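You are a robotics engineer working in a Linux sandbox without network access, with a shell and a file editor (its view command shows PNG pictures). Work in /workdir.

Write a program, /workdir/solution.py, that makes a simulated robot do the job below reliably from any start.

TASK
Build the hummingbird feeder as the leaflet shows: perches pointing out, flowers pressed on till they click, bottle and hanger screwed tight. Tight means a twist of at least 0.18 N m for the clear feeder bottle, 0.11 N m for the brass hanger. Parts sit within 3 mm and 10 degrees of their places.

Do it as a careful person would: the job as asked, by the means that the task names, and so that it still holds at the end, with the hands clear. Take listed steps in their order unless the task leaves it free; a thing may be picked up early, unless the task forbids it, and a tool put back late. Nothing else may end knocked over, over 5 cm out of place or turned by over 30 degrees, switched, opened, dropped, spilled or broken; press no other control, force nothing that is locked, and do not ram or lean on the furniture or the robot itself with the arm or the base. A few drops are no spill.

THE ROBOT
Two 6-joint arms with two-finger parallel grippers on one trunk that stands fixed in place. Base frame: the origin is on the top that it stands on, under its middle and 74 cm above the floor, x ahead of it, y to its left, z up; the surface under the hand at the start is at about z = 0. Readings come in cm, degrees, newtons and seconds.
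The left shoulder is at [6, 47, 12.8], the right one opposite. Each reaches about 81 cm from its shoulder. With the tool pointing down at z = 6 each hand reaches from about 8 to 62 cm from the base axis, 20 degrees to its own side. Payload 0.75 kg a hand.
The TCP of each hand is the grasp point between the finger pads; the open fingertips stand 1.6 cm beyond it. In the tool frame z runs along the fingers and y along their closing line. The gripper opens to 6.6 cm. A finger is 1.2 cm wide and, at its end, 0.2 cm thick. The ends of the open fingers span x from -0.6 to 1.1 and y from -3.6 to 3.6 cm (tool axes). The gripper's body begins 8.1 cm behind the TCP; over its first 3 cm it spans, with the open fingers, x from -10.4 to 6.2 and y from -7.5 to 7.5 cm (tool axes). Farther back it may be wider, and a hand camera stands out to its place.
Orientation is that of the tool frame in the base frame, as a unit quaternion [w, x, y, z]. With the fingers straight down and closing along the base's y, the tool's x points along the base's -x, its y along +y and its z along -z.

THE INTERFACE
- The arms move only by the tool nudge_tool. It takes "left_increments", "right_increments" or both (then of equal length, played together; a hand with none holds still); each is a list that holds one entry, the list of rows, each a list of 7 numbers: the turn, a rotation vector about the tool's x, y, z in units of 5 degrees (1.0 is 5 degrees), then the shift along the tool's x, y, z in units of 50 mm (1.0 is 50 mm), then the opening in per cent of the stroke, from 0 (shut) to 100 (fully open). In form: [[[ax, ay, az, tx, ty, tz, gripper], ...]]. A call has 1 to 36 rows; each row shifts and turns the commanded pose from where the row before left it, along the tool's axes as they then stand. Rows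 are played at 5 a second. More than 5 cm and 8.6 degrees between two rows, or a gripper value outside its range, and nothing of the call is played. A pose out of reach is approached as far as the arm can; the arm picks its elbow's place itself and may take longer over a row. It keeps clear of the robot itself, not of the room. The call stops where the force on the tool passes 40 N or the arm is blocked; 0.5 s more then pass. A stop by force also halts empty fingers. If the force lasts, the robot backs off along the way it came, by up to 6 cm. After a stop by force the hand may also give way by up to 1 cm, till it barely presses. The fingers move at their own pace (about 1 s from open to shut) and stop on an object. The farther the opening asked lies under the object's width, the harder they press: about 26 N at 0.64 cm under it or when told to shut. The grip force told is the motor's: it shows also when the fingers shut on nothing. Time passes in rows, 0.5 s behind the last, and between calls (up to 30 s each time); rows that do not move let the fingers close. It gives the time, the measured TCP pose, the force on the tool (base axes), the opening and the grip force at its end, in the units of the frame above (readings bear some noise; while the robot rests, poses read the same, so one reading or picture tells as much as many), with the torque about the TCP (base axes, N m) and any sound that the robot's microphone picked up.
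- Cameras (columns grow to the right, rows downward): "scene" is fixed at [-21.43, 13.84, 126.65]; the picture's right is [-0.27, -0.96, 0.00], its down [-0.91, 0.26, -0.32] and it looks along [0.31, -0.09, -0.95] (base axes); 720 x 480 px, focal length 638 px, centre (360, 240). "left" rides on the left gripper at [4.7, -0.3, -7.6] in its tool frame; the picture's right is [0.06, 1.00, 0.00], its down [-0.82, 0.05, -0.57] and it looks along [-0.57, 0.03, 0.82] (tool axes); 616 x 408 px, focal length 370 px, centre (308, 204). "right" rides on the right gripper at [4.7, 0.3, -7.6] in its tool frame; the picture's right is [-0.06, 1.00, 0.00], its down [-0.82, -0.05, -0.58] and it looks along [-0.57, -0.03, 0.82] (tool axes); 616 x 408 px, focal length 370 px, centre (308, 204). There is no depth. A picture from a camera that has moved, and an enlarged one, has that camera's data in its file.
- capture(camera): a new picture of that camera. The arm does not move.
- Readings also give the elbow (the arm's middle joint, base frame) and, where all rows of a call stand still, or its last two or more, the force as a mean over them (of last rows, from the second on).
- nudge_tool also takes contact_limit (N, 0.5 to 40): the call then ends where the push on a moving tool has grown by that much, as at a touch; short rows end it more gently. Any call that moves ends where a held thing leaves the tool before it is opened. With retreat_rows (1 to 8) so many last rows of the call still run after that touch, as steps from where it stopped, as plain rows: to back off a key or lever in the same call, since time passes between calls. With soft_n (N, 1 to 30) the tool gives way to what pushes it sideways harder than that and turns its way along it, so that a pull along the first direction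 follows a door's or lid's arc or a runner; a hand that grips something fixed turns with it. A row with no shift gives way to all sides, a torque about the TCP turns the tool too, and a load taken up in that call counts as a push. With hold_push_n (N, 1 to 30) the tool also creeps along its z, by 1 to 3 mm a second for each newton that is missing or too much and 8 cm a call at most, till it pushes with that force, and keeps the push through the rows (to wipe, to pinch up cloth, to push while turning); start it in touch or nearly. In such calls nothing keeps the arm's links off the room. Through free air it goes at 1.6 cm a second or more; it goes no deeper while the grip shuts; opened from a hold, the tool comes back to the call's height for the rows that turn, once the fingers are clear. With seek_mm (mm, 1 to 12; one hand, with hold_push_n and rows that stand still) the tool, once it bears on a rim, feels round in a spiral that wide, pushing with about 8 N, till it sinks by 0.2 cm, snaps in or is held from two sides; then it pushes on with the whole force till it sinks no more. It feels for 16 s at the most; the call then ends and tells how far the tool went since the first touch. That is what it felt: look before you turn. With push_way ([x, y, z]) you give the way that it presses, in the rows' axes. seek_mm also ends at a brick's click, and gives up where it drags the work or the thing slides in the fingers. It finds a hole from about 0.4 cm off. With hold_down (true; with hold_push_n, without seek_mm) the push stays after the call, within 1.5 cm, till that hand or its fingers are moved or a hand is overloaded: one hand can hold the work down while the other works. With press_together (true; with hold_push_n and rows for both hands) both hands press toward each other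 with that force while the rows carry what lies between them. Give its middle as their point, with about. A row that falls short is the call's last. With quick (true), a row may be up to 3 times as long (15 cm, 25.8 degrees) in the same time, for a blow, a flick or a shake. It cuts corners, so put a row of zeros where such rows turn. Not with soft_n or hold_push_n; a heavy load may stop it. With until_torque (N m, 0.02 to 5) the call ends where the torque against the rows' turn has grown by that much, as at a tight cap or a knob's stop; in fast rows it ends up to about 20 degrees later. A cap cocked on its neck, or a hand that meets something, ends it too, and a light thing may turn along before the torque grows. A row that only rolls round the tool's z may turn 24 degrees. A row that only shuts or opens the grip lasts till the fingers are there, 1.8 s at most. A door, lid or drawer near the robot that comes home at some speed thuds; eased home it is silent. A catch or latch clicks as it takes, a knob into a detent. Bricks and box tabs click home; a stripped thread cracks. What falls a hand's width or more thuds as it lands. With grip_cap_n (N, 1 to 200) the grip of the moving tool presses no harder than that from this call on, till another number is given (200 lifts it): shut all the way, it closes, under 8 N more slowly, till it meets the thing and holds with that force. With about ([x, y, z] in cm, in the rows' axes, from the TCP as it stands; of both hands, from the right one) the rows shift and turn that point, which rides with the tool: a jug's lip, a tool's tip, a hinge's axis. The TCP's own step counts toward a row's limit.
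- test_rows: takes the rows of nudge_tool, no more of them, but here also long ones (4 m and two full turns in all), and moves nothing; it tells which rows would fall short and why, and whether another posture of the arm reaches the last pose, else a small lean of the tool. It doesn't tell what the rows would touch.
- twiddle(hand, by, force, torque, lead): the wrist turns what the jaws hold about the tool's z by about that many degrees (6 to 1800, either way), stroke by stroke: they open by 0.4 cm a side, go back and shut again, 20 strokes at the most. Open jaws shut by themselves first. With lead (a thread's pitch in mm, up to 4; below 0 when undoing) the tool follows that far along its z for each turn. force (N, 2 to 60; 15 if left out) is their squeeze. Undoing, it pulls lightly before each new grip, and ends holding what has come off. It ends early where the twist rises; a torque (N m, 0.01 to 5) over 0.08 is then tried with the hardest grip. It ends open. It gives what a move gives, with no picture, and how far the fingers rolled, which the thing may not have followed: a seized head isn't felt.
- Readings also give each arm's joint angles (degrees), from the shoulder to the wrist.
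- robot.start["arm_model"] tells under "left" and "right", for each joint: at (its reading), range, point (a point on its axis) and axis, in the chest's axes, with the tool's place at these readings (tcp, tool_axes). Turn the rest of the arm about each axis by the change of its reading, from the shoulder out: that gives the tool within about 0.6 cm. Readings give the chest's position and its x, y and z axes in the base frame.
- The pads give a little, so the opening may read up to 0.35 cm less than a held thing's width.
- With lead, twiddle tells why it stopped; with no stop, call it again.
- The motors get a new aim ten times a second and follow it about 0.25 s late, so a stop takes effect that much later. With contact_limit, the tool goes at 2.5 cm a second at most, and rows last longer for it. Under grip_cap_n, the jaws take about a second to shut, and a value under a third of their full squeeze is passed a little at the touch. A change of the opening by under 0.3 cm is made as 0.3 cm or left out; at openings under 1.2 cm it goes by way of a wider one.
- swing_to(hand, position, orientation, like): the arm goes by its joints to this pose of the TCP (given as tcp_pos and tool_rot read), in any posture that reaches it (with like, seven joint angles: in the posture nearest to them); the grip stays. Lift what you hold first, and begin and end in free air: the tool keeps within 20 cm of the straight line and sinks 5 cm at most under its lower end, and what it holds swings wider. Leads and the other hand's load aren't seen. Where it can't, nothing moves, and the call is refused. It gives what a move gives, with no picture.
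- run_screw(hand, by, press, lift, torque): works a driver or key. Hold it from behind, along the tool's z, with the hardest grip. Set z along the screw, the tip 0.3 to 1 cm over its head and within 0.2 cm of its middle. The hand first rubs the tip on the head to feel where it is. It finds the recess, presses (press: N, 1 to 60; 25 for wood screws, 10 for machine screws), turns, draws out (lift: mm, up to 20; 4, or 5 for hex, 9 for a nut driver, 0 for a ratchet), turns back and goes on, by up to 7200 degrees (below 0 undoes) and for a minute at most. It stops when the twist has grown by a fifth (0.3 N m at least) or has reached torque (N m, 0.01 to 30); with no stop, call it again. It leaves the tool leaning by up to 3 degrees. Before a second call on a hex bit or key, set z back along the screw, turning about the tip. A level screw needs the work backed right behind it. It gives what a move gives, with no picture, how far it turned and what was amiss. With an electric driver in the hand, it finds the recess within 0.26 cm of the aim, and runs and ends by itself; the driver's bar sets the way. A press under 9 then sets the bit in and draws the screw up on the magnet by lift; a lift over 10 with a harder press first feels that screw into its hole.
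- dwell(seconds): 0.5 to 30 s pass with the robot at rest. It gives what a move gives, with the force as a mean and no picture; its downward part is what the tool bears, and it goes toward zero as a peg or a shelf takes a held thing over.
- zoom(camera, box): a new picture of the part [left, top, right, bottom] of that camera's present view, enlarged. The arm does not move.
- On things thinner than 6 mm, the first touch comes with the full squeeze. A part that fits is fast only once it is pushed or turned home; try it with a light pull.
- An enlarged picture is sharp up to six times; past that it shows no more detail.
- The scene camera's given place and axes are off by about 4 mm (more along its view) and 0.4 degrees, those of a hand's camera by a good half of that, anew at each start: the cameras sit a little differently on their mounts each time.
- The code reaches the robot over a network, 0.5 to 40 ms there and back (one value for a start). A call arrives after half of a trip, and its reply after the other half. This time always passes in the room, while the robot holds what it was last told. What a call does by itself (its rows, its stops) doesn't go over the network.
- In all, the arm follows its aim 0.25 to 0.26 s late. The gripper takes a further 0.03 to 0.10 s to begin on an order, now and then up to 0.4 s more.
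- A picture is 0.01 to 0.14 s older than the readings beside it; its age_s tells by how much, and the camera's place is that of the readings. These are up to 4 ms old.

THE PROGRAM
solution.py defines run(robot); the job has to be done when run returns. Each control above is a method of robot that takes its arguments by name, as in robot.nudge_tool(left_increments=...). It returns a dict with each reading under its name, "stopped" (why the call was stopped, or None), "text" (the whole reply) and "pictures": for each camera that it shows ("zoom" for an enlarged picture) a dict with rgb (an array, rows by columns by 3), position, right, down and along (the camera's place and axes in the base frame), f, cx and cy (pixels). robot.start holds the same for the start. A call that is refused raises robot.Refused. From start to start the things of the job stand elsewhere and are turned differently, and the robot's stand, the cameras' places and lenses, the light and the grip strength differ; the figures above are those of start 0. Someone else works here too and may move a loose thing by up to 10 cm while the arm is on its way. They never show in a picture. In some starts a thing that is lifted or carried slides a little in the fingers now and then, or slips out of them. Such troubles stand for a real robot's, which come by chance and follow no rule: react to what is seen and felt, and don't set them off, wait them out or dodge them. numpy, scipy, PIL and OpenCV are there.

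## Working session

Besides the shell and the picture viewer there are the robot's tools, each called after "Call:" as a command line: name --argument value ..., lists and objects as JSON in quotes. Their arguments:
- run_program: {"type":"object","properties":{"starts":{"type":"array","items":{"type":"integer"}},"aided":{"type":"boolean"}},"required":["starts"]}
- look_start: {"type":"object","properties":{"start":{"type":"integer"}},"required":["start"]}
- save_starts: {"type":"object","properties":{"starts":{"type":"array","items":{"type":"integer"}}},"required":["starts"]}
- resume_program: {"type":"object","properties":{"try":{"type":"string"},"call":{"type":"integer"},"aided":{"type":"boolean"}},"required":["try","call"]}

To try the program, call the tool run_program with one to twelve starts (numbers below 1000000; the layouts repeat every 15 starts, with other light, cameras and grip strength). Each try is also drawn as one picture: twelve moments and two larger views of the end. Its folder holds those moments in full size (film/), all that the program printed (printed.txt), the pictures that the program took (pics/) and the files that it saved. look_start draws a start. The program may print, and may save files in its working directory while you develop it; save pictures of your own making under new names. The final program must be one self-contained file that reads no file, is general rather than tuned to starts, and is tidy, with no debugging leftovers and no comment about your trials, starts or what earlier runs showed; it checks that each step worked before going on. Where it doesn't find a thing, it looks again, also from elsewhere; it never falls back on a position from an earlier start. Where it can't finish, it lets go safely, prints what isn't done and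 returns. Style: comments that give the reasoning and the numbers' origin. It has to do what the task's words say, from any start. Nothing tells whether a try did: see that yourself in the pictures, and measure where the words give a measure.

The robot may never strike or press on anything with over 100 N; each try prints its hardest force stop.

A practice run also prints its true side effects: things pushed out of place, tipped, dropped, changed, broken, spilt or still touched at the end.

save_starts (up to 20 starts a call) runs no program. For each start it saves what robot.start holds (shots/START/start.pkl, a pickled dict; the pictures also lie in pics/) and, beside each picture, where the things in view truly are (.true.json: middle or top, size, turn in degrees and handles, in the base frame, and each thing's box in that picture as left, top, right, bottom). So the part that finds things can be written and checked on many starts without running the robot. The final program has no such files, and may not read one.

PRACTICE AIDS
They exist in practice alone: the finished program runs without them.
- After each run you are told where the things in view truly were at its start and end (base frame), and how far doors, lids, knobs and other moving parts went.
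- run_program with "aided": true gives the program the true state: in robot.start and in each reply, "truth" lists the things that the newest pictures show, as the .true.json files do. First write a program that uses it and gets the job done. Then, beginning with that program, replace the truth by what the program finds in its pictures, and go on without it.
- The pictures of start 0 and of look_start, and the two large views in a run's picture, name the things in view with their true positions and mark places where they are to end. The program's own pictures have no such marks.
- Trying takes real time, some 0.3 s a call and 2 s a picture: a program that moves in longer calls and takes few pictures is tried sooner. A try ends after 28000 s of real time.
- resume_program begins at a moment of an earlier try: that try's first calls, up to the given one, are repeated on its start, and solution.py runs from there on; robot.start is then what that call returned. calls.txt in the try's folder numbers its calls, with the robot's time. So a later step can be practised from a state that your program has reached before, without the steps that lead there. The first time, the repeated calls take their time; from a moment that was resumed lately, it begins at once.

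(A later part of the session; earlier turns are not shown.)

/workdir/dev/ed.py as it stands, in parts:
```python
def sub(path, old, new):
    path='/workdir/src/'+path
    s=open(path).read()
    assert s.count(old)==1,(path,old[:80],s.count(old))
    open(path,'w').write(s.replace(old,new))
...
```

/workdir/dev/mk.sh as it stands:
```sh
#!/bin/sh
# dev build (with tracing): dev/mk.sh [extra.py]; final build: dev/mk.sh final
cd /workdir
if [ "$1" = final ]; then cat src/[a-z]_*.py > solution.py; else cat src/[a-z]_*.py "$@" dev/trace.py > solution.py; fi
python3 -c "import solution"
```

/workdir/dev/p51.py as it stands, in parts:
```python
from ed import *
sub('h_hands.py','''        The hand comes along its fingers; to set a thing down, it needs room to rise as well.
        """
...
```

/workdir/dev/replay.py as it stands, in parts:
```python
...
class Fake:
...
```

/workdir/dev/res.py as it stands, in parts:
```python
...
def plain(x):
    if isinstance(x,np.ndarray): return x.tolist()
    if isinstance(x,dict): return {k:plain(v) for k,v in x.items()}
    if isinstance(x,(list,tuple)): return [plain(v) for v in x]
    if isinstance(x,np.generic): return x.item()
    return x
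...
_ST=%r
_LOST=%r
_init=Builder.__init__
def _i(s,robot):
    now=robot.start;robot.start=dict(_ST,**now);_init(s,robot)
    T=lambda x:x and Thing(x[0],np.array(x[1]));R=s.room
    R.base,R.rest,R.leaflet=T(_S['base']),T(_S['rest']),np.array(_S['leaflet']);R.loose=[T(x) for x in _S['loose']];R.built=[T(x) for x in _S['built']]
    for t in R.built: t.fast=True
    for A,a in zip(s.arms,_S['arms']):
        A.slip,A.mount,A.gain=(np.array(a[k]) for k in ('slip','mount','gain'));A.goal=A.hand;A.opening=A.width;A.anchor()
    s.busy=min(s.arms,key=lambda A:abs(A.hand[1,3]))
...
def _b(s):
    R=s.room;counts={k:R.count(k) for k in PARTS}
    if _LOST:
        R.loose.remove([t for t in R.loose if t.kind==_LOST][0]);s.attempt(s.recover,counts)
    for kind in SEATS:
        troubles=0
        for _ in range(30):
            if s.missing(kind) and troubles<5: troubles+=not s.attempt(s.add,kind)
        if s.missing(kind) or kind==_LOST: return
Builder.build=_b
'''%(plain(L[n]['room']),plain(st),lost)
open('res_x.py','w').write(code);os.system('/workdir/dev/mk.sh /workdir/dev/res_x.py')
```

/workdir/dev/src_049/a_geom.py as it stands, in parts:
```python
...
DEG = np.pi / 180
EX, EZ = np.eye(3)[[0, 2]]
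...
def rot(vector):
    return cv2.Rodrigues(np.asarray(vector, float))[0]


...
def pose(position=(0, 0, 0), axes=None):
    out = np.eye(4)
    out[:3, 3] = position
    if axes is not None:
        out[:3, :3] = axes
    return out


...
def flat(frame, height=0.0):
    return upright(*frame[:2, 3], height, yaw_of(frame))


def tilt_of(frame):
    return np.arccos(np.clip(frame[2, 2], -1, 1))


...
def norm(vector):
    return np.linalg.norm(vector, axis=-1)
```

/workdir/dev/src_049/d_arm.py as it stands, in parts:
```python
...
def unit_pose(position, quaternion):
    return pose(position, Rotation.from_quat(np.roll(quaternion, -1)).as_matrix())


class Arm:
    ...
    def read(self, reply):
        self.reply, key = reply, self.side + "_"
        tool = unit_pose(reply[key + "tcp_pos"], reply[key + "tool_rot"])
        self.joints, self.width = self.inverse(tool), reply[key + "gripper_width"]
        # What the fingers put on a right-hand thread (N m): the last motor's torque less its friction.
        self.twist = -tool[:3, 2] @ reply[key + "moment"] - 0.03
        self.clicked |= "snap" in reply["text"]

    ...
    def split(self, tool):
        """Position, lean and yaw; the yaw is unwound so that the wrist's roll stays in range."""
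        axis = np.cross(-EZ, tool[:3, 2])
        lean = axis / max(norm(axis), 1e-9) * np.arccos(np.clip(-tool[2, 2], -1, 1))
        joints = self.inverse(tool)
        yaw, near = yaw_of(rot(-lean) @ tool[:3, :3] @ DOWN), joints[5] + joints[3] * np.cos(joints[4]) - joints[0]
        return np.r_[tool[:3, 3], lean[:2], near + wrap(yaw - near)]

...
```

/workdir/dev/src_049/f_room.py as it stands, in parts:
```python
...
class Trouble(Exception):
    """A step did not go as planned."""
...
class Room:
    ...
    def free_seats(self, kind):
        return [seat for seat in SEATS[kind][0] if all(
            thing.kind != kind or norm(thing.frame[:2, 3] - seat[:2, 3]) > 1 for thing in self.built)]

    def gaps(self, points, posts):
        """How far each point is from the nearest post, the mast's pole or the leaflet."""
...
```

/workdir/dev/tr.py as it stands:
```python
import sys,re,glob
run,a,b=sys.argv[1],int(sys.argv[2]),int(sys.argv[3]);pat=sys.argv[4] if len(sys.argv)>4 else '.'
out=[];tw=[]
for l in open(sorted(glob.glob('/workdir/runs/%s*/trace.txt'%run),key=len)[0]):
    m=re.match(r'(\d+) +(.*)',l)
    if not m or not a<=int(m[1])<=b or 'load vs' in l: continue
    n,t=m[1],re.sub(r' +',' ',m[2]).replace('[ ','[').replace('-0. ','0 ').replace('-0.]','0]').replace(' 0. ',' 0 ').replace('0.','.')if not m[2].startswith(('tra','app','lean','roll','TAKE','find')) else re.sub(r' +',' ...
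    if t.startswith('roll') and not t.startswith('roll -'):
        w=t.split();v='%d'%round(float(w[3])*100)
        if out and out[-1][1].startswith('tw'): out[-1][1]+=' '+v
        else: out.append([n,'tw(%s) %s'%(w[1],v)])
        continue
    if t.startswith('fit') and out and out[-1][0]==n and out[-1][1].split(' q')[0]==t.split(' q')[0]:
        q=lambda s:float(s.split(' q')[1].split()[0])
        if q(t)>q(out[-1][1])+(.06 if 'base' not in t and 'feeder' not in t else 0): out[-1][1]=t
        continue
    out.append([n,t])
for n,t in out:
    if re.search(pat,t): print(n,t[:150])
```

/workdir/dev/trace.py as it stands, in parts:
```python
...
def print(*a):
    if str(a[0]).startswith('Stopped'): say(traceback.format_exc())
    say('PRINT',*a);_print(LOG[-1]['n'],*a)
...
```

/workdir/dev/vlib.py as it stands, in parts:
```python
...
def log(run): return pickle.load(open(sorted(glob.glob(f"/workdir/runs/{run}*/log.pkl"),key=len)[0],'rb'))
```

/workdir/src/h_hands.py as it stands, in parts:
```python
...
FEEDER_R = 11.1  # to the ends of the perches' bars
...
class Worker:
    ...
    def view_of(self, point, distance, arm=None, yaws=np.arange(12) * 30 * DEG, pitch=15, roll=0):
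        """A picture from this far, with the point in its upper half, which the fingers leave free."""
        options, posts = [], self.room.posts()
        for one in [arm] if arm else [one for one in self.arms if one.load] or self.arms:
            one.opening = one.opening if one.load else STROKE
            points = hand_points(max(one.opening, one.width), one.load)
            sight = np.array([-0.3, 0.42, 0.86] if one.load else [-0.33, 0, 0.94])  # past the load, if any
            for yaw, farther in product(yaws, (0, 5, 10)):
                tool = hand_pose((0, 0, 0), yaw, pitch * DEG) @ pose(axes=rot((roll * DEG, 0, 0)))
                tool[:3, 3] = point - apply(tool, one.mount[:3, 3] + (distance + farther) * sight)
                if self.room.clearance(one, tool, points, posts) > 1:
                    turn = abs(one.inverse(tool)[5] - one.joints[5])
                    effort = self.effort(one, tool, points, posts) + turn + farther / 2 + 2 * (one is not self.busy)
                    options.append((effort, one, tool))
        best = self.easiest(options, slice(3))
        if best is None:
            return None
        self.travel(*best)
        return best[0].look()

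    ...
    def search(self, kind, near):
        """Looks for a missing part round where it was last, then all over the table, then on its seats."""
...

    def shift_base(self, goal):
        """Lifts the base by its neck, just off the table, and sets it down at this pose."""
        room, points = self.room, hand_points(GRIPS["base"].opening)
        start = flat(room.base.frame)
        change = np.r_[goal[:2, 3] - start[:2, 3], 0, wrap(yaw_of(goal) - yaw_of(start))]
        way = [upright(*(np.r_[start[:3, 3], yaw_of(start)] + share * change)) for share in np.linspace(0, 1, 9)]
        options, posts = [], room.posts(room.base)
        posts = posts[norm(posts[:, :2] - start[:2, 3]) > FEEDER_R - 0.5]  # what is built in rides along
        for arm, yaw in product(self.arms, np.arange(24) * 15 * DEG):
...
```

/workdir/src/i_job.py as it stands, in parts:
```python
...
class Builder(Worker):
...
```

```bash
cd /workdir && cat dev/tr.sh; grep -E "ADD|roll" runs/051_start163/trace.txt | awk '/ADD (bottle|hanger)/{printf "\n%s %s:", $1,$3} /roll/{if($3!=a)printf " [%s]",$3; a=$3; printf " %d",$5*100}' | cut -c1-150; echo; dev/tr.sh 051_start162 208 240 | grep -v "approach" | cut -c1-150 | head -24; dev/tr.sh 051_start158 352 385 | grep -v "approach" | cut -c1-150 | head -24
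```

```text
#!/bin/sh
exec python3 /workdir/dev/tr.py "$@"

362 bottle:
386 bottle:
412 bottle: [20] 1 0 0 1 0 1 0 1 2
445 bottle: 0 0 2 2 3 -1 2 0 1 -3 -1 0 -2 -3 -1
472 bottle: 0 0 0 0 0 6 0 3 -3 3 -1 0 20
496 bottle: [4] 35
539 hanger:
590 hanger: [20] -3 -4 0 -4 -3 -1 0 -2 -4 -6
626 hanger: -2 4 0 0 -1 0 4 0 -1
646 hanger: 0 -6 -1 0 0 1 0 0 0
666 hanger: 3 -1 -3 -4 -4 5 -1 0 -2
686 hanger: 0 -4 -2 -2 0 1 -2 2 1
706 hanger: 1 0 0 -3 -1 2 0 0 -4
726 hanger: 0 5 0 -3 0 -2 0 -1 -2
746 hanger: -3 0 -2 -1 -3 0 -5 -5 -1
765 hanger: [4] 0 -1 0 0 0 -2 -1 0 1 0 2 -1 1 5 0 3 0 0 0 1
797 hanger: 2 1 0 0 0 -3 -2 0 0 0 -4 -1 0 -1 -5 -2 -1 -2 0 -3
828 hanger: 2 3 0 -2 1 0 -1 -3 -2 -6 2 0 0 -1 0 -2 -1 1 3 2
858 hanger: 0 -1 0 2 0 -1 -1 0 1 2 -1 -1 0 -1 -1 0 2 -2 0 -1
890 hanger: -4 4 0 0 1 0 0 0 2 -2 0 1 1 5 2 5 6 15 11 9
922 hanger: 10 5 4 5 9 16 17 13 14 7 19 17 14 9 19 19

208 grip 3.8 w 3.82 .0
210 fit base q.78 [.2 1.4 1. 0 0 -.2]
210 fit flower q.91 [-.1 .2 1. -.1 -.1 -.2]
210 ADD flower cpu 44
210 TAKE flower left [0.15 16.01] pitch 0 lean 0
211 travel left p[-0. 15.9 7.4] e[0.9 1.1 2.2] F[-2.2 -8.4 -1.8] w4.42 yaw -141
212 fit flower q.87 [.5 .2 0 . 0 1.9]
216 lean 0 p[-0.1 15.7 2.2] e[0.1 0.2 0.2] F[1.4 -0.4 3.7] w4.42
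217 grip 0 w .0 25.8
217 PRINT Trouble: the fingers missed the flower.
217 RECOVER
219 grip 3.8 w 3.8 .0
221 travel left p[17.9 2.6 23.3] e[-2. -1.1 -1.7] F[-1.9 11.6 -4.8] w6.60 yaw -180
222 fit base q.83 [0 -.1 -.1 0 0 -.5]
222 SEARCH flower [-.22 15.8 2.1 ]
223 travel left p[-0.1 16.2 25.6] e[1.4 0.5 2.1] F[0.4 -8.6 4.1] w6.60 yaw 0
225 travel left p[-0.2 15.5 25.3] e[-0.5 0.5 -0.7] F[3.4 7.3 -5. ] w6.60 yaw -180
227 travel left p[0.2 15.8 25.4] e[0.4 0. -0. ] F[0.9 8.8 -5.2] w6.60 yaw -90
228 find flower (3.5 8.5) (6.5 16.5) (8.8 11.9)
229 travel left p[3.3 17. 11. ] e[-0.5 0.2 3.4] F[-1.2 -9.2 0.6] w6.60 yaw 0
231 travel left p[9.9 16.2 10.4] e[1. -0.2 -2. ] F[-1.4 5.6 -0.7] w6.60 yaw -180
233 travel left p[8.5 19.1 10.7] e[-0. -0. 1.3] F[2.3 -6.7 0.8] w6.60 yaw -120
234 blobs [6.5 16.8 1.2]
234 anyhow flower 3 [6.5 16.75 1.2 ] -> [6.51 16.62 -.02] tilt 1 6s
355 lean 3 p[26.8 16.7 3.4] e[0.3 1.5 2.2] F[0.15 0.8 10.28] w1.55
356 grip 0 w .72 32.7
358 fit gasket q.97 [-.6 .6 .1 -.1 0 . ]
359 !! stopped in row 6 (left hand): the held thing left the tool; the commanded pose is now the measured one stopped in row 6 (left hand): the held t
359 PRINT Trouble: the left arm was stopped: stopped in row 6 (left hand): the held thing left the tool; the commanded pose is now the measured one.
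359 RECOVER
361 grip 1.3 w 1.3 .1
363 travel left p[17.5 1.3 23.3] e[-0.8 0.4 2.1] F[-4.7 11.8 -6.1] w6.54 yaw 30
364 fit base q.88 [.7 -.4 .2 0 0 -.2]
364 SEARCH gasket [23.86 11.76 7.1 ]
365 travel left p[23.7 12.1 25.1] e[-1.2 0. 0.3] F[6.8 -10.4 3. ] w6.54 yaw 30
367 travel left p[23.7 11.5 25.1] e[-0.6 0.4 0.3] F[3.8 -8.1 2.7] w6.54 yaw -180
369 travel left p[24. 11.5 25. ] e[-0.2 -0.5 -0.7] F[-3.6 10.2 -5.4] w6.54 yaw -120
370 find gasket (25.5 9.9 up)
370 fit rest q.32 [7.1 -3.7 0 0 0 -78.5]
371 travel left p[23.2 10.3 11.1] e[1.1 0.6 -0.2] F[0.8 -0.8 3.8] w6.54 yaw 0
373 travel left p[27.8 9.7 11.2] e[-0.7 0.5 1. ] F[-6.6 9.3 -0.6] w6.54 yaw -180
375 travel left p[26.9 11.9 11.1] e[-0.5 0.5 -0.1] F[7.1 -10. -0.6] w6.54 yaw -120
376 blobs [25.5 1. .4]
376 anyhow gasket 3 [25.5 1. .4] -> [25.55 9.88 .03] tilt 0 10s
376 fit gasket q1.00 [.1 .1 0 -.1 .2 0 ]
376 truth []
376 blobs
376 ADD gasket cpu 74
```

```bash
cd /workdir && for s in 163 155 164; do grep -E "ADD hanger|fit hanger|grip 0|lean" runs/051_start$s/trace.txt | awk '/ADD hanger/{on=1;printf "\n%s:", $1} on&&/fit hanger/{s=$0} on&&/grip 0/{printf " w%s F%s",$5,$6} on&&/lean/{l=$0; sub(/.*p\[/,"",l); sub(/\].*/,"",l); n=split(l,a," "); printf " z%s",a[3]} on&&/fit hanger/{l=$0; sub(/.*\[/,"",l); sub(/\].*/,"",l); n=split(l,a," "); printf " (%s|%s)",a[3],a[6]}' | cut -c1-150; done; tail -5 runs/051_start163/printed.txt; ls runs/051_start163
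```

```text
539: (0.|-0.2) (-0.|-0.1) (-0.|0.1)
590: zhanger (-0.3|2.2) z2.1 w2.32 F23.1 (0.1|-1.6) (0.1|-1.7) (0.2|-0.7) (0.1|-0.8) (0.1|-0.1) (-0.8|-0.7) (-0.|0.2) (-0.5|-0.2) (0.|-0.1) (-0.8|-0.5
626: (3.3|3.2) w2.32 F23.5 z18.1 (3.|-22.)
646: (3.2|3.1) w2.32 F22.4 z18.1 (2.6|-18.2)
666: (2.7|1.7) w2.32 F22.8 z18. (2.3|36.9)
686: (2.5|2.3) w2.32 F23.2 z18. (2.3|-30.4)
706: (2.4|3.2) w2.32 F23.7 z18. (2.2|24.4)
726: (2.3|2.8) w2.32 F23.2 z18. (1.6|-26.4)
746: (1.5|4.3) w2.32 F23.1 z17.9 (1.3|-1.9)
765: (1.4|2.9) w2.32 F22.9 z18. (1.8|5.7)
797: (1.|-7.6) w2.32 F22.8 z18. (1.2|-0.8)
828: (1.1|2.4) w2.32 F22.6 z17.9 (1.5|-2.2)
858: (0.3|-0.6) w2.32 F23.2 z17.9 (0.1|1.5)
890: (0.2|-0.9) w2.32 F23.1 z17.8 (0.4|8.7)
922: (1.|-4.8) w2.32 F22.5 z17.8 (1.4|-11.3)

446: zhanger (-0.2|-3.7) z2. w2.28 F32.5 (0.6|0.6) (0.6|0.6) (0.6|-0.1) (0.3|-0.5) (0.5|0.3) (0.2|-0.2) (0.6|0.3) (0.4|0.3) (0.6|0.4) (0.4|-0.2) z18.4
478: (3.7|1.7) w2.28 F33.3 z18.1 (3.2|10.6)
497: (2.7|-0.6) w2.28 F33.0 z18.1 (2.8|7.2)
516: (2.2|0.8) w2.31 F33.1 z18.1 (2.|33.3)
536: (2.5|0.7) w2.31 F32.8 z18. (1.9|22.9)
555: (1.4|0.1) w2.28 F33.7 z17.9 (1.1|-17.2)
575: (0.9|1.) w2.31 F32.7 z18. (0.9|-14.2)
595: (0.9|0.5) w2.31 F32.9 z18. (0.6|7.8)
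615: (0.8|-0.2) w2.31 F33.4 z18. (0.7|19.)
635: (0.5|-2.7) w2.31 F32.8 z17.9 (0.3|-9.5)
665: (0.3|0.2) w2.31 F32.9 z17.9 (0.6|15.8)

478: zhanger (0.1|5.1) z2.1 w2.3 F23.0 (0.1|-0.3) (0.4|-0.5) (-0.|-0.1) (0.4|-0.2) (-0.|-0.2) (-0.7|-0.1) (-0.|-0.3) (-0.6|-0.2) z18.2 z18.2 (3.5|-2.2
509: (3.4|2.7) w2.3 F22.8 z18.2 (3.|-2.5)
530: (2.7|1.4) w2.3 F23.3 z18.1 (2.7|-1.3)
549: (2.8|2.2) w2.3 F23.3 z18.1 (1.7|-3.4)
568: (1.5|-6.) w2.27 F23.2 z17.8 (1.7|9.3)
587: (1.6|-2.4) w2.3 F22.7 z18. (1.1|-0.8)
606: (0.8|0.4) w2.3 F23.1 z17.7 (1.|6.1)
622: (0.9|2.6) w2.3 F22.6 z17.7 (1.5|16.9)
369 Trouble: the right arm was stopped: stopped in row 4 (right hand): the held thing left the tool; the commanded pose is now the measured one.
396 Trouble: the bottle has slid in the fingers.
952 The feeder is built.
calls.txt
film
film.png
log.pkl
pics
printed.txt
solution.py
trace.txt
```

```bash
cd /workdir/dev && cat > t52.py <<'EOF'
from replay import *
import glob,sys,collections
H=collections.defaultdict(list)
for d in sorted(glob.glob('../runs/051_start*')):
    run=d.split('/')[-1];L=log(run)
    for n,e in enumerate(L):
        if 'room' not in e: continue
        txt=[l for l in open(d+'/trace.txt') if l.startswith('%d ADD'%n) or l.startswith('%d  TAKE'%n)]
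        if len(txt)<2 or 'TAKE' not in txt[1]: continue
        kind,side=txt[1].split()[2:4]
        A=Builder(Fake(L,0)).arms[side=='right']
        # first long call after the grip
        m=n+1
        while not(L[m]['call']=='nudge_tool' and L[m]['kw'].get(side+'_increments',[[[1]*7]])[0][-1][6]==0): m+=1
        m+=3
        if L[m]['call']!='nudge_tool' or side+'_increments' not in L[m]['kw']: continue
        r=L[m-2]['r'];T=unit_pose(r[side+'_tcp_pos'],r[side+'_tool_rot']);z=T[2,3];rows=L[m]['kw'][side+'_increments'][0]
        for row in rows:
            T=T@pose(np.array(row[3:6])*5,rot(np.array(row[:3])*5*DEG));z=max(z,T[2,3])
        H[kind].append((round(z),len(rows)))
for k,v in H.items(): print(k,sorted(collections.Counter(x[0] for x in v).items()),np.mean([x[1] for x in v]).round())
print(H['gasket'])
EOF
python3 t52.py; grep -B3 -A3 "left the tool" ../runs/045_start137/trace.txt | cut -c1-150 | head -12; grep "SEARCH" ../runs/045_start137/trace.txt | head -1
```

```text
perch [(5, 5), (6, 27), (7, 12), (8, 1), (9, 16), (10, 1), (13, 1), (17, 1)] 20.0
flower [(5, 1), (6, 2), (7, 32), (8, 9), (9, 16), (13, 1), (17, 2)] 18.0
gasket [(7, 9), (8, 2), (9, 2)] 11.0
bottle [(14, 1), (16, 11), (17, 2)] 7.0
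cup [(20, 2), (21, 10)] 14.0
hanger [(20, 5), (21, 7)] 15.0
[(9, 11), (7, 15), (7, 15), (7, 8), (7, 16), (9, 13), (7, 14), (7, 7), (8, 7), (7, 10), (7, 11), (8, 9), (7, 8)]
303       fit gasket q0.83 [ 0.   0.6 -0.1 -0.3  0.1 -0. ]
303       fit gasket q0.93 [ 0.   0.6  0.1 -2.  -0.5  0. ]
303      load vs taken [0. 0. 0. 0. 0. 0.]
304    !! stopped in row 8 (right hand): the held thing left the tool; the commanded pose is now the measured one stopped in row 8 (right hand): the h
304 PRINT Trouble: the right arm was stopped: stopped in row 8 (right hand): the held thing left the tool; the commanded pose is now the measured one.
304 RECOVER
306     grip 1.3 w 1.3 0.2
308    travel right p[19.9 -3.6 23.6] e[-1.1 -0.6  1.6] F[ 0.4  0.2 -5. ] w6.58 yaw 180
309 SEARCH gasket [18.19 -4.87 12.32]
```

```bash
cd /workdir && cp -r src dev/src_051 && cat src/b_vision.py src/e_calib.py
```

```text
# ----------------------------------------------------------------------------
# Seeing: a part is a set of convex solids whose edges are fitted to a picture.
# ----------------------------------------------------------------------------

NOTHING, RED, GREEN, YELLOW, DARK, WHITE, BRASS, HOLE, CLEAR, WOOD = range(10)


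class Solid:
    """The convex hull of some points. With creases, its inner edges count too."""

    def __init__(self, points, colour, creases=False, edges=True):
        self.points, self.colour = np.asarray(points, float), colour
        hull = ConvexHull(self.points)
        _, first, face = np.unique(hull.equations.round(4) + 0.0, axis=0,
                                   return_index=True, return_inverse=True)
        self.planes, face = hull.equations[first], face.ravel()
        self.edges = np.array([
            [*np.delete(corners, k), face[i], face[j]]
            for i, corners in enumerate(hull.simplices) if edges
            for k, j in enumerate(hull.neighbors[i]) if j > i and face[i] != face[j]],
            int).reshape(-1, 4)
        normals = self.planes[self.edges[:, 2:], :3]
        self.sharp = creases & ((normals[:, 0] * normals[:, 1]).sum(1) < 0.5)
        self.middle = self.points.mean(0)
        self.radius = norm(self.points - self.middle).max()

    def moved(self, frame):
        out = copy(self)
        out.points, out.middle = apply(frame, self.points), apply(frame, self.middle)
        out.planes = self.planes @ inv(frame)
        return out

    def entry(self, eye, rays):
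        """At what multiple of each ray from the eye it enters the solid (inf: never)."""
        out = np.full(len(rays), np.inf)
        near = norm(np.cross(rays, self.middle - eye)) < self.radius * norm(rays)
        if near.any():
            slope = rays[near] @ self.planes[:, :3].T
            slope[slope == 0] = 1e-12
            reach = -(self.planes[:, :3] @ eye + self.planes[:, 3]) / slope
            enter = np.where(slope < 0, reach, 0).max(1)
            leave = np.where(slope > 0, reach, np.inf).min(1)
            out[near] = np.where(enter < leave, enter, np.inf)
        return out


def block(xs, ys, zs, frame=np.eye(4)):
    return apply(frame, [(x, y, z) for x in xs for y in ys for z in zs])


def lathe(profile, sides=24, frame=np.eye(4)):
    """The points of a turned shape, from its (radius, height) profile."""
    turn = np.arange(sides) * 2 * np.pi / sides
    return apply(frame, np.vstack([np.c_[r * np.cos(turn), r * np.sin(turn), np.full(sides, z)]
                                   for r, z in profile]))


def cast(bodies, rays):
    """Depth multiple and colour of what rays from the camera meet first among (solids, pose)."""
    depth, colour = np.full(len(rays), np.inf), np.full(len(rays), NOTHING)
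    for solids, frame in bodies:
        eye, local = inv(frame)[:3, 3], rays @ frame[:3, :3]
        for solid in solids:
            entry = solid.entry(eye, local)
            colour[entry < depth] = solid.colour
            depth = np.minimum(depth, entry)
    return depth, colour


def ramp(value, low, high):
    return np.clip((value - low) / (high - low), 0, 1)


def likeness(rgb, colour):
    """How much white-balanced pixels look like a colour, from 0 to 1.

    Ratios are used, so that shade matters little. After balancing, the wooden
    top has green / red = 0.83 and blue / red = 0.45; in deep shade 0.7 and 0.3.
    """
    r, g, b = np.moveaxis(rgb + 2.0, -1, 0)
    top = np.maximum(r, g)
    if colour == RED:  # a sheen makes it pink, but green and blue stay alike
        return ramp((r - g) / (np.abs(g - b) + 0.12 * r + 6), 0.9, 1.7) * ramp(r, 22, 36)
    if colour == GREEN:  # between the fingers it may be all but black
        return np.maximum(ramp(g / r, 0.88, 1.1) * ramp(g / b, 1.25, 1.6), 0.6 * ramp(top, 36, 22))
    if colour in (YELLOW, BRASS):
        return ramp(b / r, 0.3, 0.12) * ramp(g / r, 0.33, 0.48) * ramp(g / r, 1.1, 1.0) * ramp(r, 45, 75)
    if colour == DARK:
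        return ramp(top, 75, 45)
    if colour == WHITE:
        return ramp(b / top, 0.58, 0.72) * ramp(g / r, 0.75, 0.85) * ramp(top, 70, 110)
    return np.ones_like(r)


def told_camera(picture):
    axes = np.column_stack([picture["right"], picture["down"], picture["along"]])
    return pose(picture["position"], Rotation.from_matrix(axes).as_matrix())


class View:
    """A picture from a hand's camera, with its pinhole model and the arm's state."""

    def __init__(self, picture, arm):
        self.rgb = picture["rgb"].astype(np.float32) * np.float32(arm.gain)
        self.height, self.width = self.rgb.shape[:2]
        self.f, self.centre = picture["f"], np.array([picture["cx"], picture["cy"]]) - 0.5
        self.arm, self.likes = arm, {}
        self.joints = arm.inverse(told_camera(picture) @ inv(arm.told_mount))
        self.fingers = (fingers(arm.width), inv(arm.mount))
        self.load = [(MODEL[arm.load.kind], inv(arm.mount) @ arm.load.frame)] if arm.load else []
        self.free = self.beside([self.fingers, *self.load])

    def beside(self, bodies):
        """A mask of the pixels that lie at least 7 px off these (solids, pose in the camera)."""
        mask = np.ones((self.height, self.width), np.uint8)
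        for solids, frame in bodies:
            for solid in solids:
                corners = np.clip(self.project(apply(frame, solid.points)), -2e4, 2e4)
                cv2.fillConvexPoly(mask, cv2.convexHull(corners.astype(np.int32)), 0)
        return cv2.erode(mask, np.ones((15, 15), np.uint8))

    @property
    def camera(self):
        """Where the camera truly was, by the newest calibration."""
        return self.arm.forward(self.joints + self.arm.slip) @ self.arm.mount

    def like(self, colour):
        if colour not in self.likes:
            self.likes[colour] = likeness(cv2.blur(self.rgb, (3, 3)), colour)
        return self.likes[colour]

    def project(self, points):
        return self.centre + self.f * points[..., :2] / np.maximum(points[..., 2:], 1e-3)

    def rays(self, pixels):
        pixels = np.asarray(pixels, float)
        return np.concatenate([(pixels - self.centre) / self.f, np.ones_like(pixels[..., :1])], -1)

    def inside(self, pixels, margin=0):
        return ((pixels >= margin) & (pixels <= [self.width - 1 - margin, self.height - 1 - margin])).all(-1)

    def sample(self, pixels):
        flat = pixels.reshape(len(pixels), -1, 2).astype(np.float32)
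        return cv2.remap(self.rgb, flat[..., 0], flat[..., 1], cv2.INTER_LINEAR,
                         borderMode=cv2.BORDER_REPLICATE).reshape(*pixels.shape[:-1], 3)


class Outline:
    """Points on those edges of a posed part that a view ought to show."""

    def __init__(self, view, solids, frame, others=(), spacing=4.0):
        eye = inv(frame)[:3, 3]
        ends, sides, inner, colour, source = [], [], [], [], []
        for index, solid in enumerate(solids):
            facing = (solid.planes[:, :3] @ eye + solid.planes[:, 3] > 0)[solid.edges[:, 2:]]
            crease = facing.all(1) & solid.sharp
            shown = crease | (facing.sum(1) == 1)
            ends.append(solid.points[solid.edges[shown, :2]])
            inner.append(crease[shown])
            sides.append(np.tile(solid.middle, (shown.sum(), 1)))
            colour.append(np.full(shown.sum(), solid.colour))
            source.append(np.c_[np.full(shown.sum(), index), solid.edges[shown, :2]])
        ends, sides, inner, colour, source = map(np.concatenate, (ends, sides, inner, colour, source))
        seen = apply(frame, ends)
        run = np.diff(view.project(seen), axis=1)[:, 0]
        length = norm(run) * (seen[..., 2].min(1) > 1.0)
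        count = np.minimum(np.ceil(length / spacing), 150).astype(int)
        edge = np.repeat(np.arange(len(ends)), count)
        part = (np.arange(len(edge)) - (np.cumsum(count) - count)[edge] + 0.5) / count[edge]
        points = ends[edge, 0] + part[:, None] * (ends[edge, 1] - ends[edge, 0])
        seen = apply(frame, points)
        pixels = view.project(seen)
        normals = run[edge] @ np.array([[0.0, 1.0], [-1.0, 0.0]]) / length[edge, None]
        normals *= np.sign(((pixels - view.project(apply(frame, sides[edge]))) * normals).sum(1) + 1e-9)[:, None]

        # An edge counts if the rays just beside it get as far as it does, and
        # if it is more than a seam where one solid runs into its neighbour.
        keep = np.flatnonzero(view.inside(pixels, 3))
        bodies = [(solids, frame), *others]
        depth, behind = cast(bodies, view.rays(pixels[keep] + 0.6 * normals[keep]))
        gap = depth - seen[keep, 2]
        differs = np.where(behind == WHITE, YELLOW, behind) != colour[edge[keep]]  # a flower's heart is flush
        good = np.where(inner[edge[keep]], gap > -0.12, gap > np.where(differs, -0.12, 0.25))
        if others:
            for side in (-2.5, 2.5):
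                depth = cast(others, view.rays(pixels[keep] + side * normals[keep]))[0]
                good &= depth > seen[keep, 2]
        keep, edge = keep[good], edge[keep[good]]
        self.points, self.pixels, self.normals = points[keep], pixels[keep], normals[keep]
        self.colour, self.faint = colour[edge], inner[edge] | ~differs[good]
        self.weight = np.minimum(length[edge] / count[edge] / spacing, 1) * np.where(self.faint, 0.35, 1)
        self.source, self.part = source[edge], part[keep]

    def match(self, view, reach):
        """How far along its normal (px) the picture shows each point's edge, and how surely."""
        if not len(self.points):
            return np.zeros(0), np.zeros(0)
        half, pad = int(2 * reach), 5  # in steps of half a pixel
        along = np.arange(-half - pad, half + pad + 1) / 2
        line = self.pixels[:, None] + along[:, None] * self.normals[:, None]
        beside = self.normals[:, None, ::-1] * (1, -1)
        rgb = (view.sample(line - beside) + view.sample(line) + view.sample(line + beside)) / 3
        slope = norm(rgb[:, 2:] - rgb[:, :-2])[:, pad - 2:2 - pad]
        peak = (slope[:, 1:-1] >= slope[:, :-2]) & (slope[:, 1:-1] > slope[:, 2:])
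        before, after = rgb[:, pad - 4:-pad - 4], rgb[:, pad + 4:4 - pad]
        score = np.zeros(peak.shape)
        for colour in np.unique(self.colour):
            rows = self.colour == colour
            within, beyond = likeness(before[rows], colour), likeness(after[rows], colour)
            if colour == HOLE:  # mostly dark, but the table may shine through
                contrast = (after[rows].max(-1) + 5) / (before[rows].max(-1) + 5)
                border = ramp(contrast, 1.15, 1.5) + 0.6 * ramp(contrast, 0.6, 0.4)
            else:
                alike = self.faint[rows, None] | (colour in (CLEAR, WOOD))
                border = np.where(alike, beyond, ramp(within - beyond, 0.1, 0.6))
            score[rows] = within * border
        strength = slope[:, 1:-1] / (slope[:, 1:-1] + 6 + 0.04 * (before + after).max(-1))
        score *= peak * strength * view.inside(line[:, pad:-pad], 1)
        best = (score * np.exp(-0.5 * (along[pad:-pad] / (0.8 * reach)) ** 2)).argmax(1)
        rows = np.arange(len(best))
        a, b, c = (slope[rows, best + k] for k in range(3))
        shift = along[pad + best] + 0.25 * np.clip((a - c) / np.minimum(a - 2 * b + c, -1e-6), -1, 1)
        return shift, ramp(score[rows, best], 0.12, 0.45)

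    def jacobian(self, view, frame):
        """Pixels along the normals for a small change of the part's pose, in its own axes."""
        seen = apply(frame, self.points)
        pull = np.c_[self.normals, -(self.normals * seen[:, :2]).sum(1) / seen[:, 2]]
        pull = (pull * view.f / seen[:, 2:]) @ frame[:3, :3]
        return np.c_[pull, np.cross(self.points, pull)]


class Fit:
    """A part's pose in a view: starts at a guess that is good to the given spread.

    The spread is six deviations, in the part's own axes.
    quality is the share of its strong edges that the picture shows in place.
    """

    # Neighbouring edge points err together, so each counts as one of 1.5 px.
    NOISE = 1.5

    def __init__(self, view, solids, guess, spread, others=(), reaches=(12, 8, 5, 3, 2.5)):
        prior = np.diag(spread ** -2.0)
        self.frame, self.quality = guess, 0.0
        for reach in reaches:
            outline = Outline(view, solids, self.frame, others, 4.0 if reach < 6 else 6.0)
            if outline.weight.sum() < 4:
                return
            shift, sure = outline.match(view, reach)
            jacobian, drift = outline.jacobian(view, self.frame), offset(guess, self.frame)
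            change = np.zeros(6)
            for scale in np.array([1, 0.6, 0.4, 0.28, 0.22, 0.22]) * reach:
                miss = shift - jacobian @ change
                weight = outline.weight * sure / (1 + (miss / scale) ** 2) ** 2 / self.NOISE ** 2
                info = jacobian.T @ (weight[:, None] * jacobian) + prior
                change = np.linalg.solve(info, jacobian.T @ (weight * shift) - prior @ drift)
            self.frame = self.frame @ step(change)
        strong = outline.weight * np.where(outline.faint, 0.3, 1)
        self.quality = (strong * sure * (np.abs(shift - jacobian @ change) < 1.2)).sum() / strong.sum()
        self.covariance = np.linalg.inv(info)


def calibrate(sightings, base):
    """Finds each arm's joint offsets and camera mount from fits of the standing base.

    sightings are (arm, joints, fit). The spreads are the robot's stated errors.
    Returns the base's pose and each sighting's misfit, in standard deviations.
    """
    arms = list({arm.side: arm for arm, _, _ in sightings}.values())
    spread = np.r_[10, 10, 1, np.tile(np.r_[np.full(6, 3 * DEG), np.full(3, 0.23), np.full(3, 0.3 * DEG)], len(arms))]
    # Even a perfect fit is only as good as the arm repeats: 0.3 mm and 0.1 degree.
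    floor = np.diag(np.r_[np.full(3, 0.03), np.full(3, 0.1 * DEG)] ** 2)
    weights = [np.linalg.cholesky(np.linalg.inv(fit.covariance + floor)).T for _, _, fit in sightings]

    def misfits(values):
        frame = base @ upright(values[0], values[1], 0, values[2])
        for arm, own in zip(arms, values[3:].reshape(-1, 12)):
            arm.slip, arm.mount = own[:6].copy(), arm.told_mount @ step(own[6:])
        return frame, np.array([weight @ offset(fit.frame, inv(arm.forward(joints + arm.slip) @ arm.mount) @ frame)
                                for weight, (arm, joints, fit) in zip(weights, sightings)])

    found = least_squares(lambda x: np.r_[misfits(x * spread)[1].ravel(), x], np.zeros(len(spread)),
                          loss="soft_l1", f_scale=2.5, max_nfev=40)
    frame, left = misfits(found.x * spread)
    return frame, norm(left)
```

```bash
cd /workdir/dev && cat > p52.py <<'EOF'
from ed import *
sub('h_hands.py','''        if best is None:
            raise Trouble(f"the {kind} is out of reach")
        arm, _, grip = best
''','''        if best is None:
            return self.unwedge(thing)
        arm, _, grip = best
''')
sub('h_hands.py','''    def shift_base(self, goal):''','''    def unwedge(self, thing):
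        """Makes room for the jaws round a part that lies against the base, by moving the base 3 cm away."""
        room, here, point = self.room, flat(self.room.base.frame), thing.frame[:3, 3]
        away = (here[:3, 3] - point) * (1, 1, 0)
        goal, posts = pose(3 * away / norm(away)) @ here, room.posts(thing)
        spare = room.gaps(goal[None, :3, 3] + EZ / 2, posts[norm(posts[:, :2] - here[:2, 3]) > FEEDER_R - 0.5])
        # It has to lie between the base's rim and the perches' bars, and the neck has to be bare.
        if not 6 < norm(away) < FEEDER_R + 1 or spare[0] < FEEDER_R or not room.free_seats("gasket"):
            raise Trouble(f"the {thing.kind} is out of reach")
        room.loose.remove(thing)
        self.shift_base(goal)
        self.search(thing.kind, point)

    def shift_base(self, goal):''')
EOF
python3 p52.py && python3 - <<'EOF'
s=open('res.py').read()
if 'astray' not in s:
    s=s.replace("    for t in R.built: t.fast=True\n","    for t in R.built: t.fast=True\n    for t in R.loose: t.astray=tilt_of(t.frame)>.15\n")
    s=s.replace("or kind==_LOST: return","or kind==_LOST or kind==_END: return").replace("_LOST=%r\n","_LOST=%r\n_END=%r\n").replace("plain(st),lost)","plain(st),lost,os.environ.get('END'))")
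    open('res.py','w').write(s)
EOF
END=flower python3 res.py 050_start10 330; awk 'length>120' ../src/*.py
```

```text
(no output)
```

Call:
resume_program --try "050_start10" --call 330

```text
start 10: the program ran to its end; ended at 761 s after 107 calls; force stops 0; side effects: none; picture: runs/052_start10/film.png
truly, at the start (base frame, cm): feeder base middle [16.1, 7.1, 2.0], turned -98.0 degrees; green perch middle [18.3, 21.9, 0.8], turned -94.0 degrees; green perch middle [20.8, 28.5, 0.8], turned -74.0 degrees; green perch middle [22.5, 39.8, 0.8], turned -66.0 degrees; green perch middle [27.1, 20.7, 0.8], turned -79.0 degrees; green perch middle [38.5, 25.0, 0.8], turned -67.0 degrees; black gasket middle [9.1, -9.8, 2.0], turned -104.0 degrees; red ant guard cup middle [9.8, -21.6, 1.0], turned -87.0 degrees; yellow flower middle [-0.3, 9.9, 0.8], turned -69.0 degrees; yellow flower middle [3.6, 26.3, 0.8], turned -120.0 degrees; yellow flower middle [9.9, 34.5, 0.8], turned -115.0 degrees; yellow flower middle [4.0, 20.9, 0.8], turned -93.0 degrees; yellow flower middle [8.9, 24.6, 0.8], turned -83.0 degrees; clear feeder bottle middle [17.8, -19.3, 7.1], turned -103.0 degrees; brass hanger middle [-1.1, -23.5, 2.1], turned -99.0 degrees; leaflet middle [45.1, -7.8, 13.3], turned -103.0 degrees
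truly, at the end (base frame, cm): feeder base middle [17.9, 5.0, 2.0], turned -129.0 degrees; green perch middle [21.4, 12.7, 1.6], turned 69.0 degrees; green perch middle [27.0, 4.2, 1.6], turned -3.0 degrees; green perch middle [11.6, 10.1, 1.6], turned 137.0 degrees; green perch middle [11.1, -0.2, 1.6], turned -147.0 degrees; green perch middle [20.6, -3.7, 1.6], turned -75.0 degrees; black gasket middle [9.1, -9.8, 2.0], turned -104.0 degrees; red ant guard cup middle [9.8, -21.6, 1.0], turned -87.0 degrees; yellow flower middle [19.5, 0.2, 3.0], turned -128.0 degrees; yellow flower middle [14.7, 7.5, 3.0], turned 159.0 degrees; yellow flower middle [20.0, 8.9, 3.0], turned 16.0 degrees; yellow flower middle [14.5, 2.1, 3.0], turned -128.0 degrees; yellow flower middle [22.9, 4.4, 3.0], turned 16.0 degrees; clear feeder bottle middle [17.8, -19.3, 7.1], turned -103.0 degrees; brass hanger middle [-1.1, -23.5, 2.1], turned -99.0 degrees
39 Trouble: the flower does not stand yet.
107 Not built in: 1 x gasket, 1 x bottle, 1 x cup, 1 x hanger.
```

```bash
cd /workdir && cp -r src dev/src_053 && dev/mk.sh final; wc solution.py; grep -nE "truth|pickle|open\(|\.true|INJ|trace|start [0-9]|trial" solution.py; python3 - <<'EOF'
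import ast,re
src=open('/workdir/solution.py').read();t=ast.parse(src)
names=[n.name for n in ast.walk(t) if isinstance(n,(ast.FunctionDef,ast.ClassDef))]+[x.id for n in t.body if isinstance(n,ast.Assign) for g in n.targets for x in ast.walk(g) if isinstance(x,ast.Name)]
print('unused:',[n for n in names if len(re.findall(r'\b%s\b'%n,src))<2])
EOF
```

```text
  1909  13177 102155 solution.py
unused: []
```

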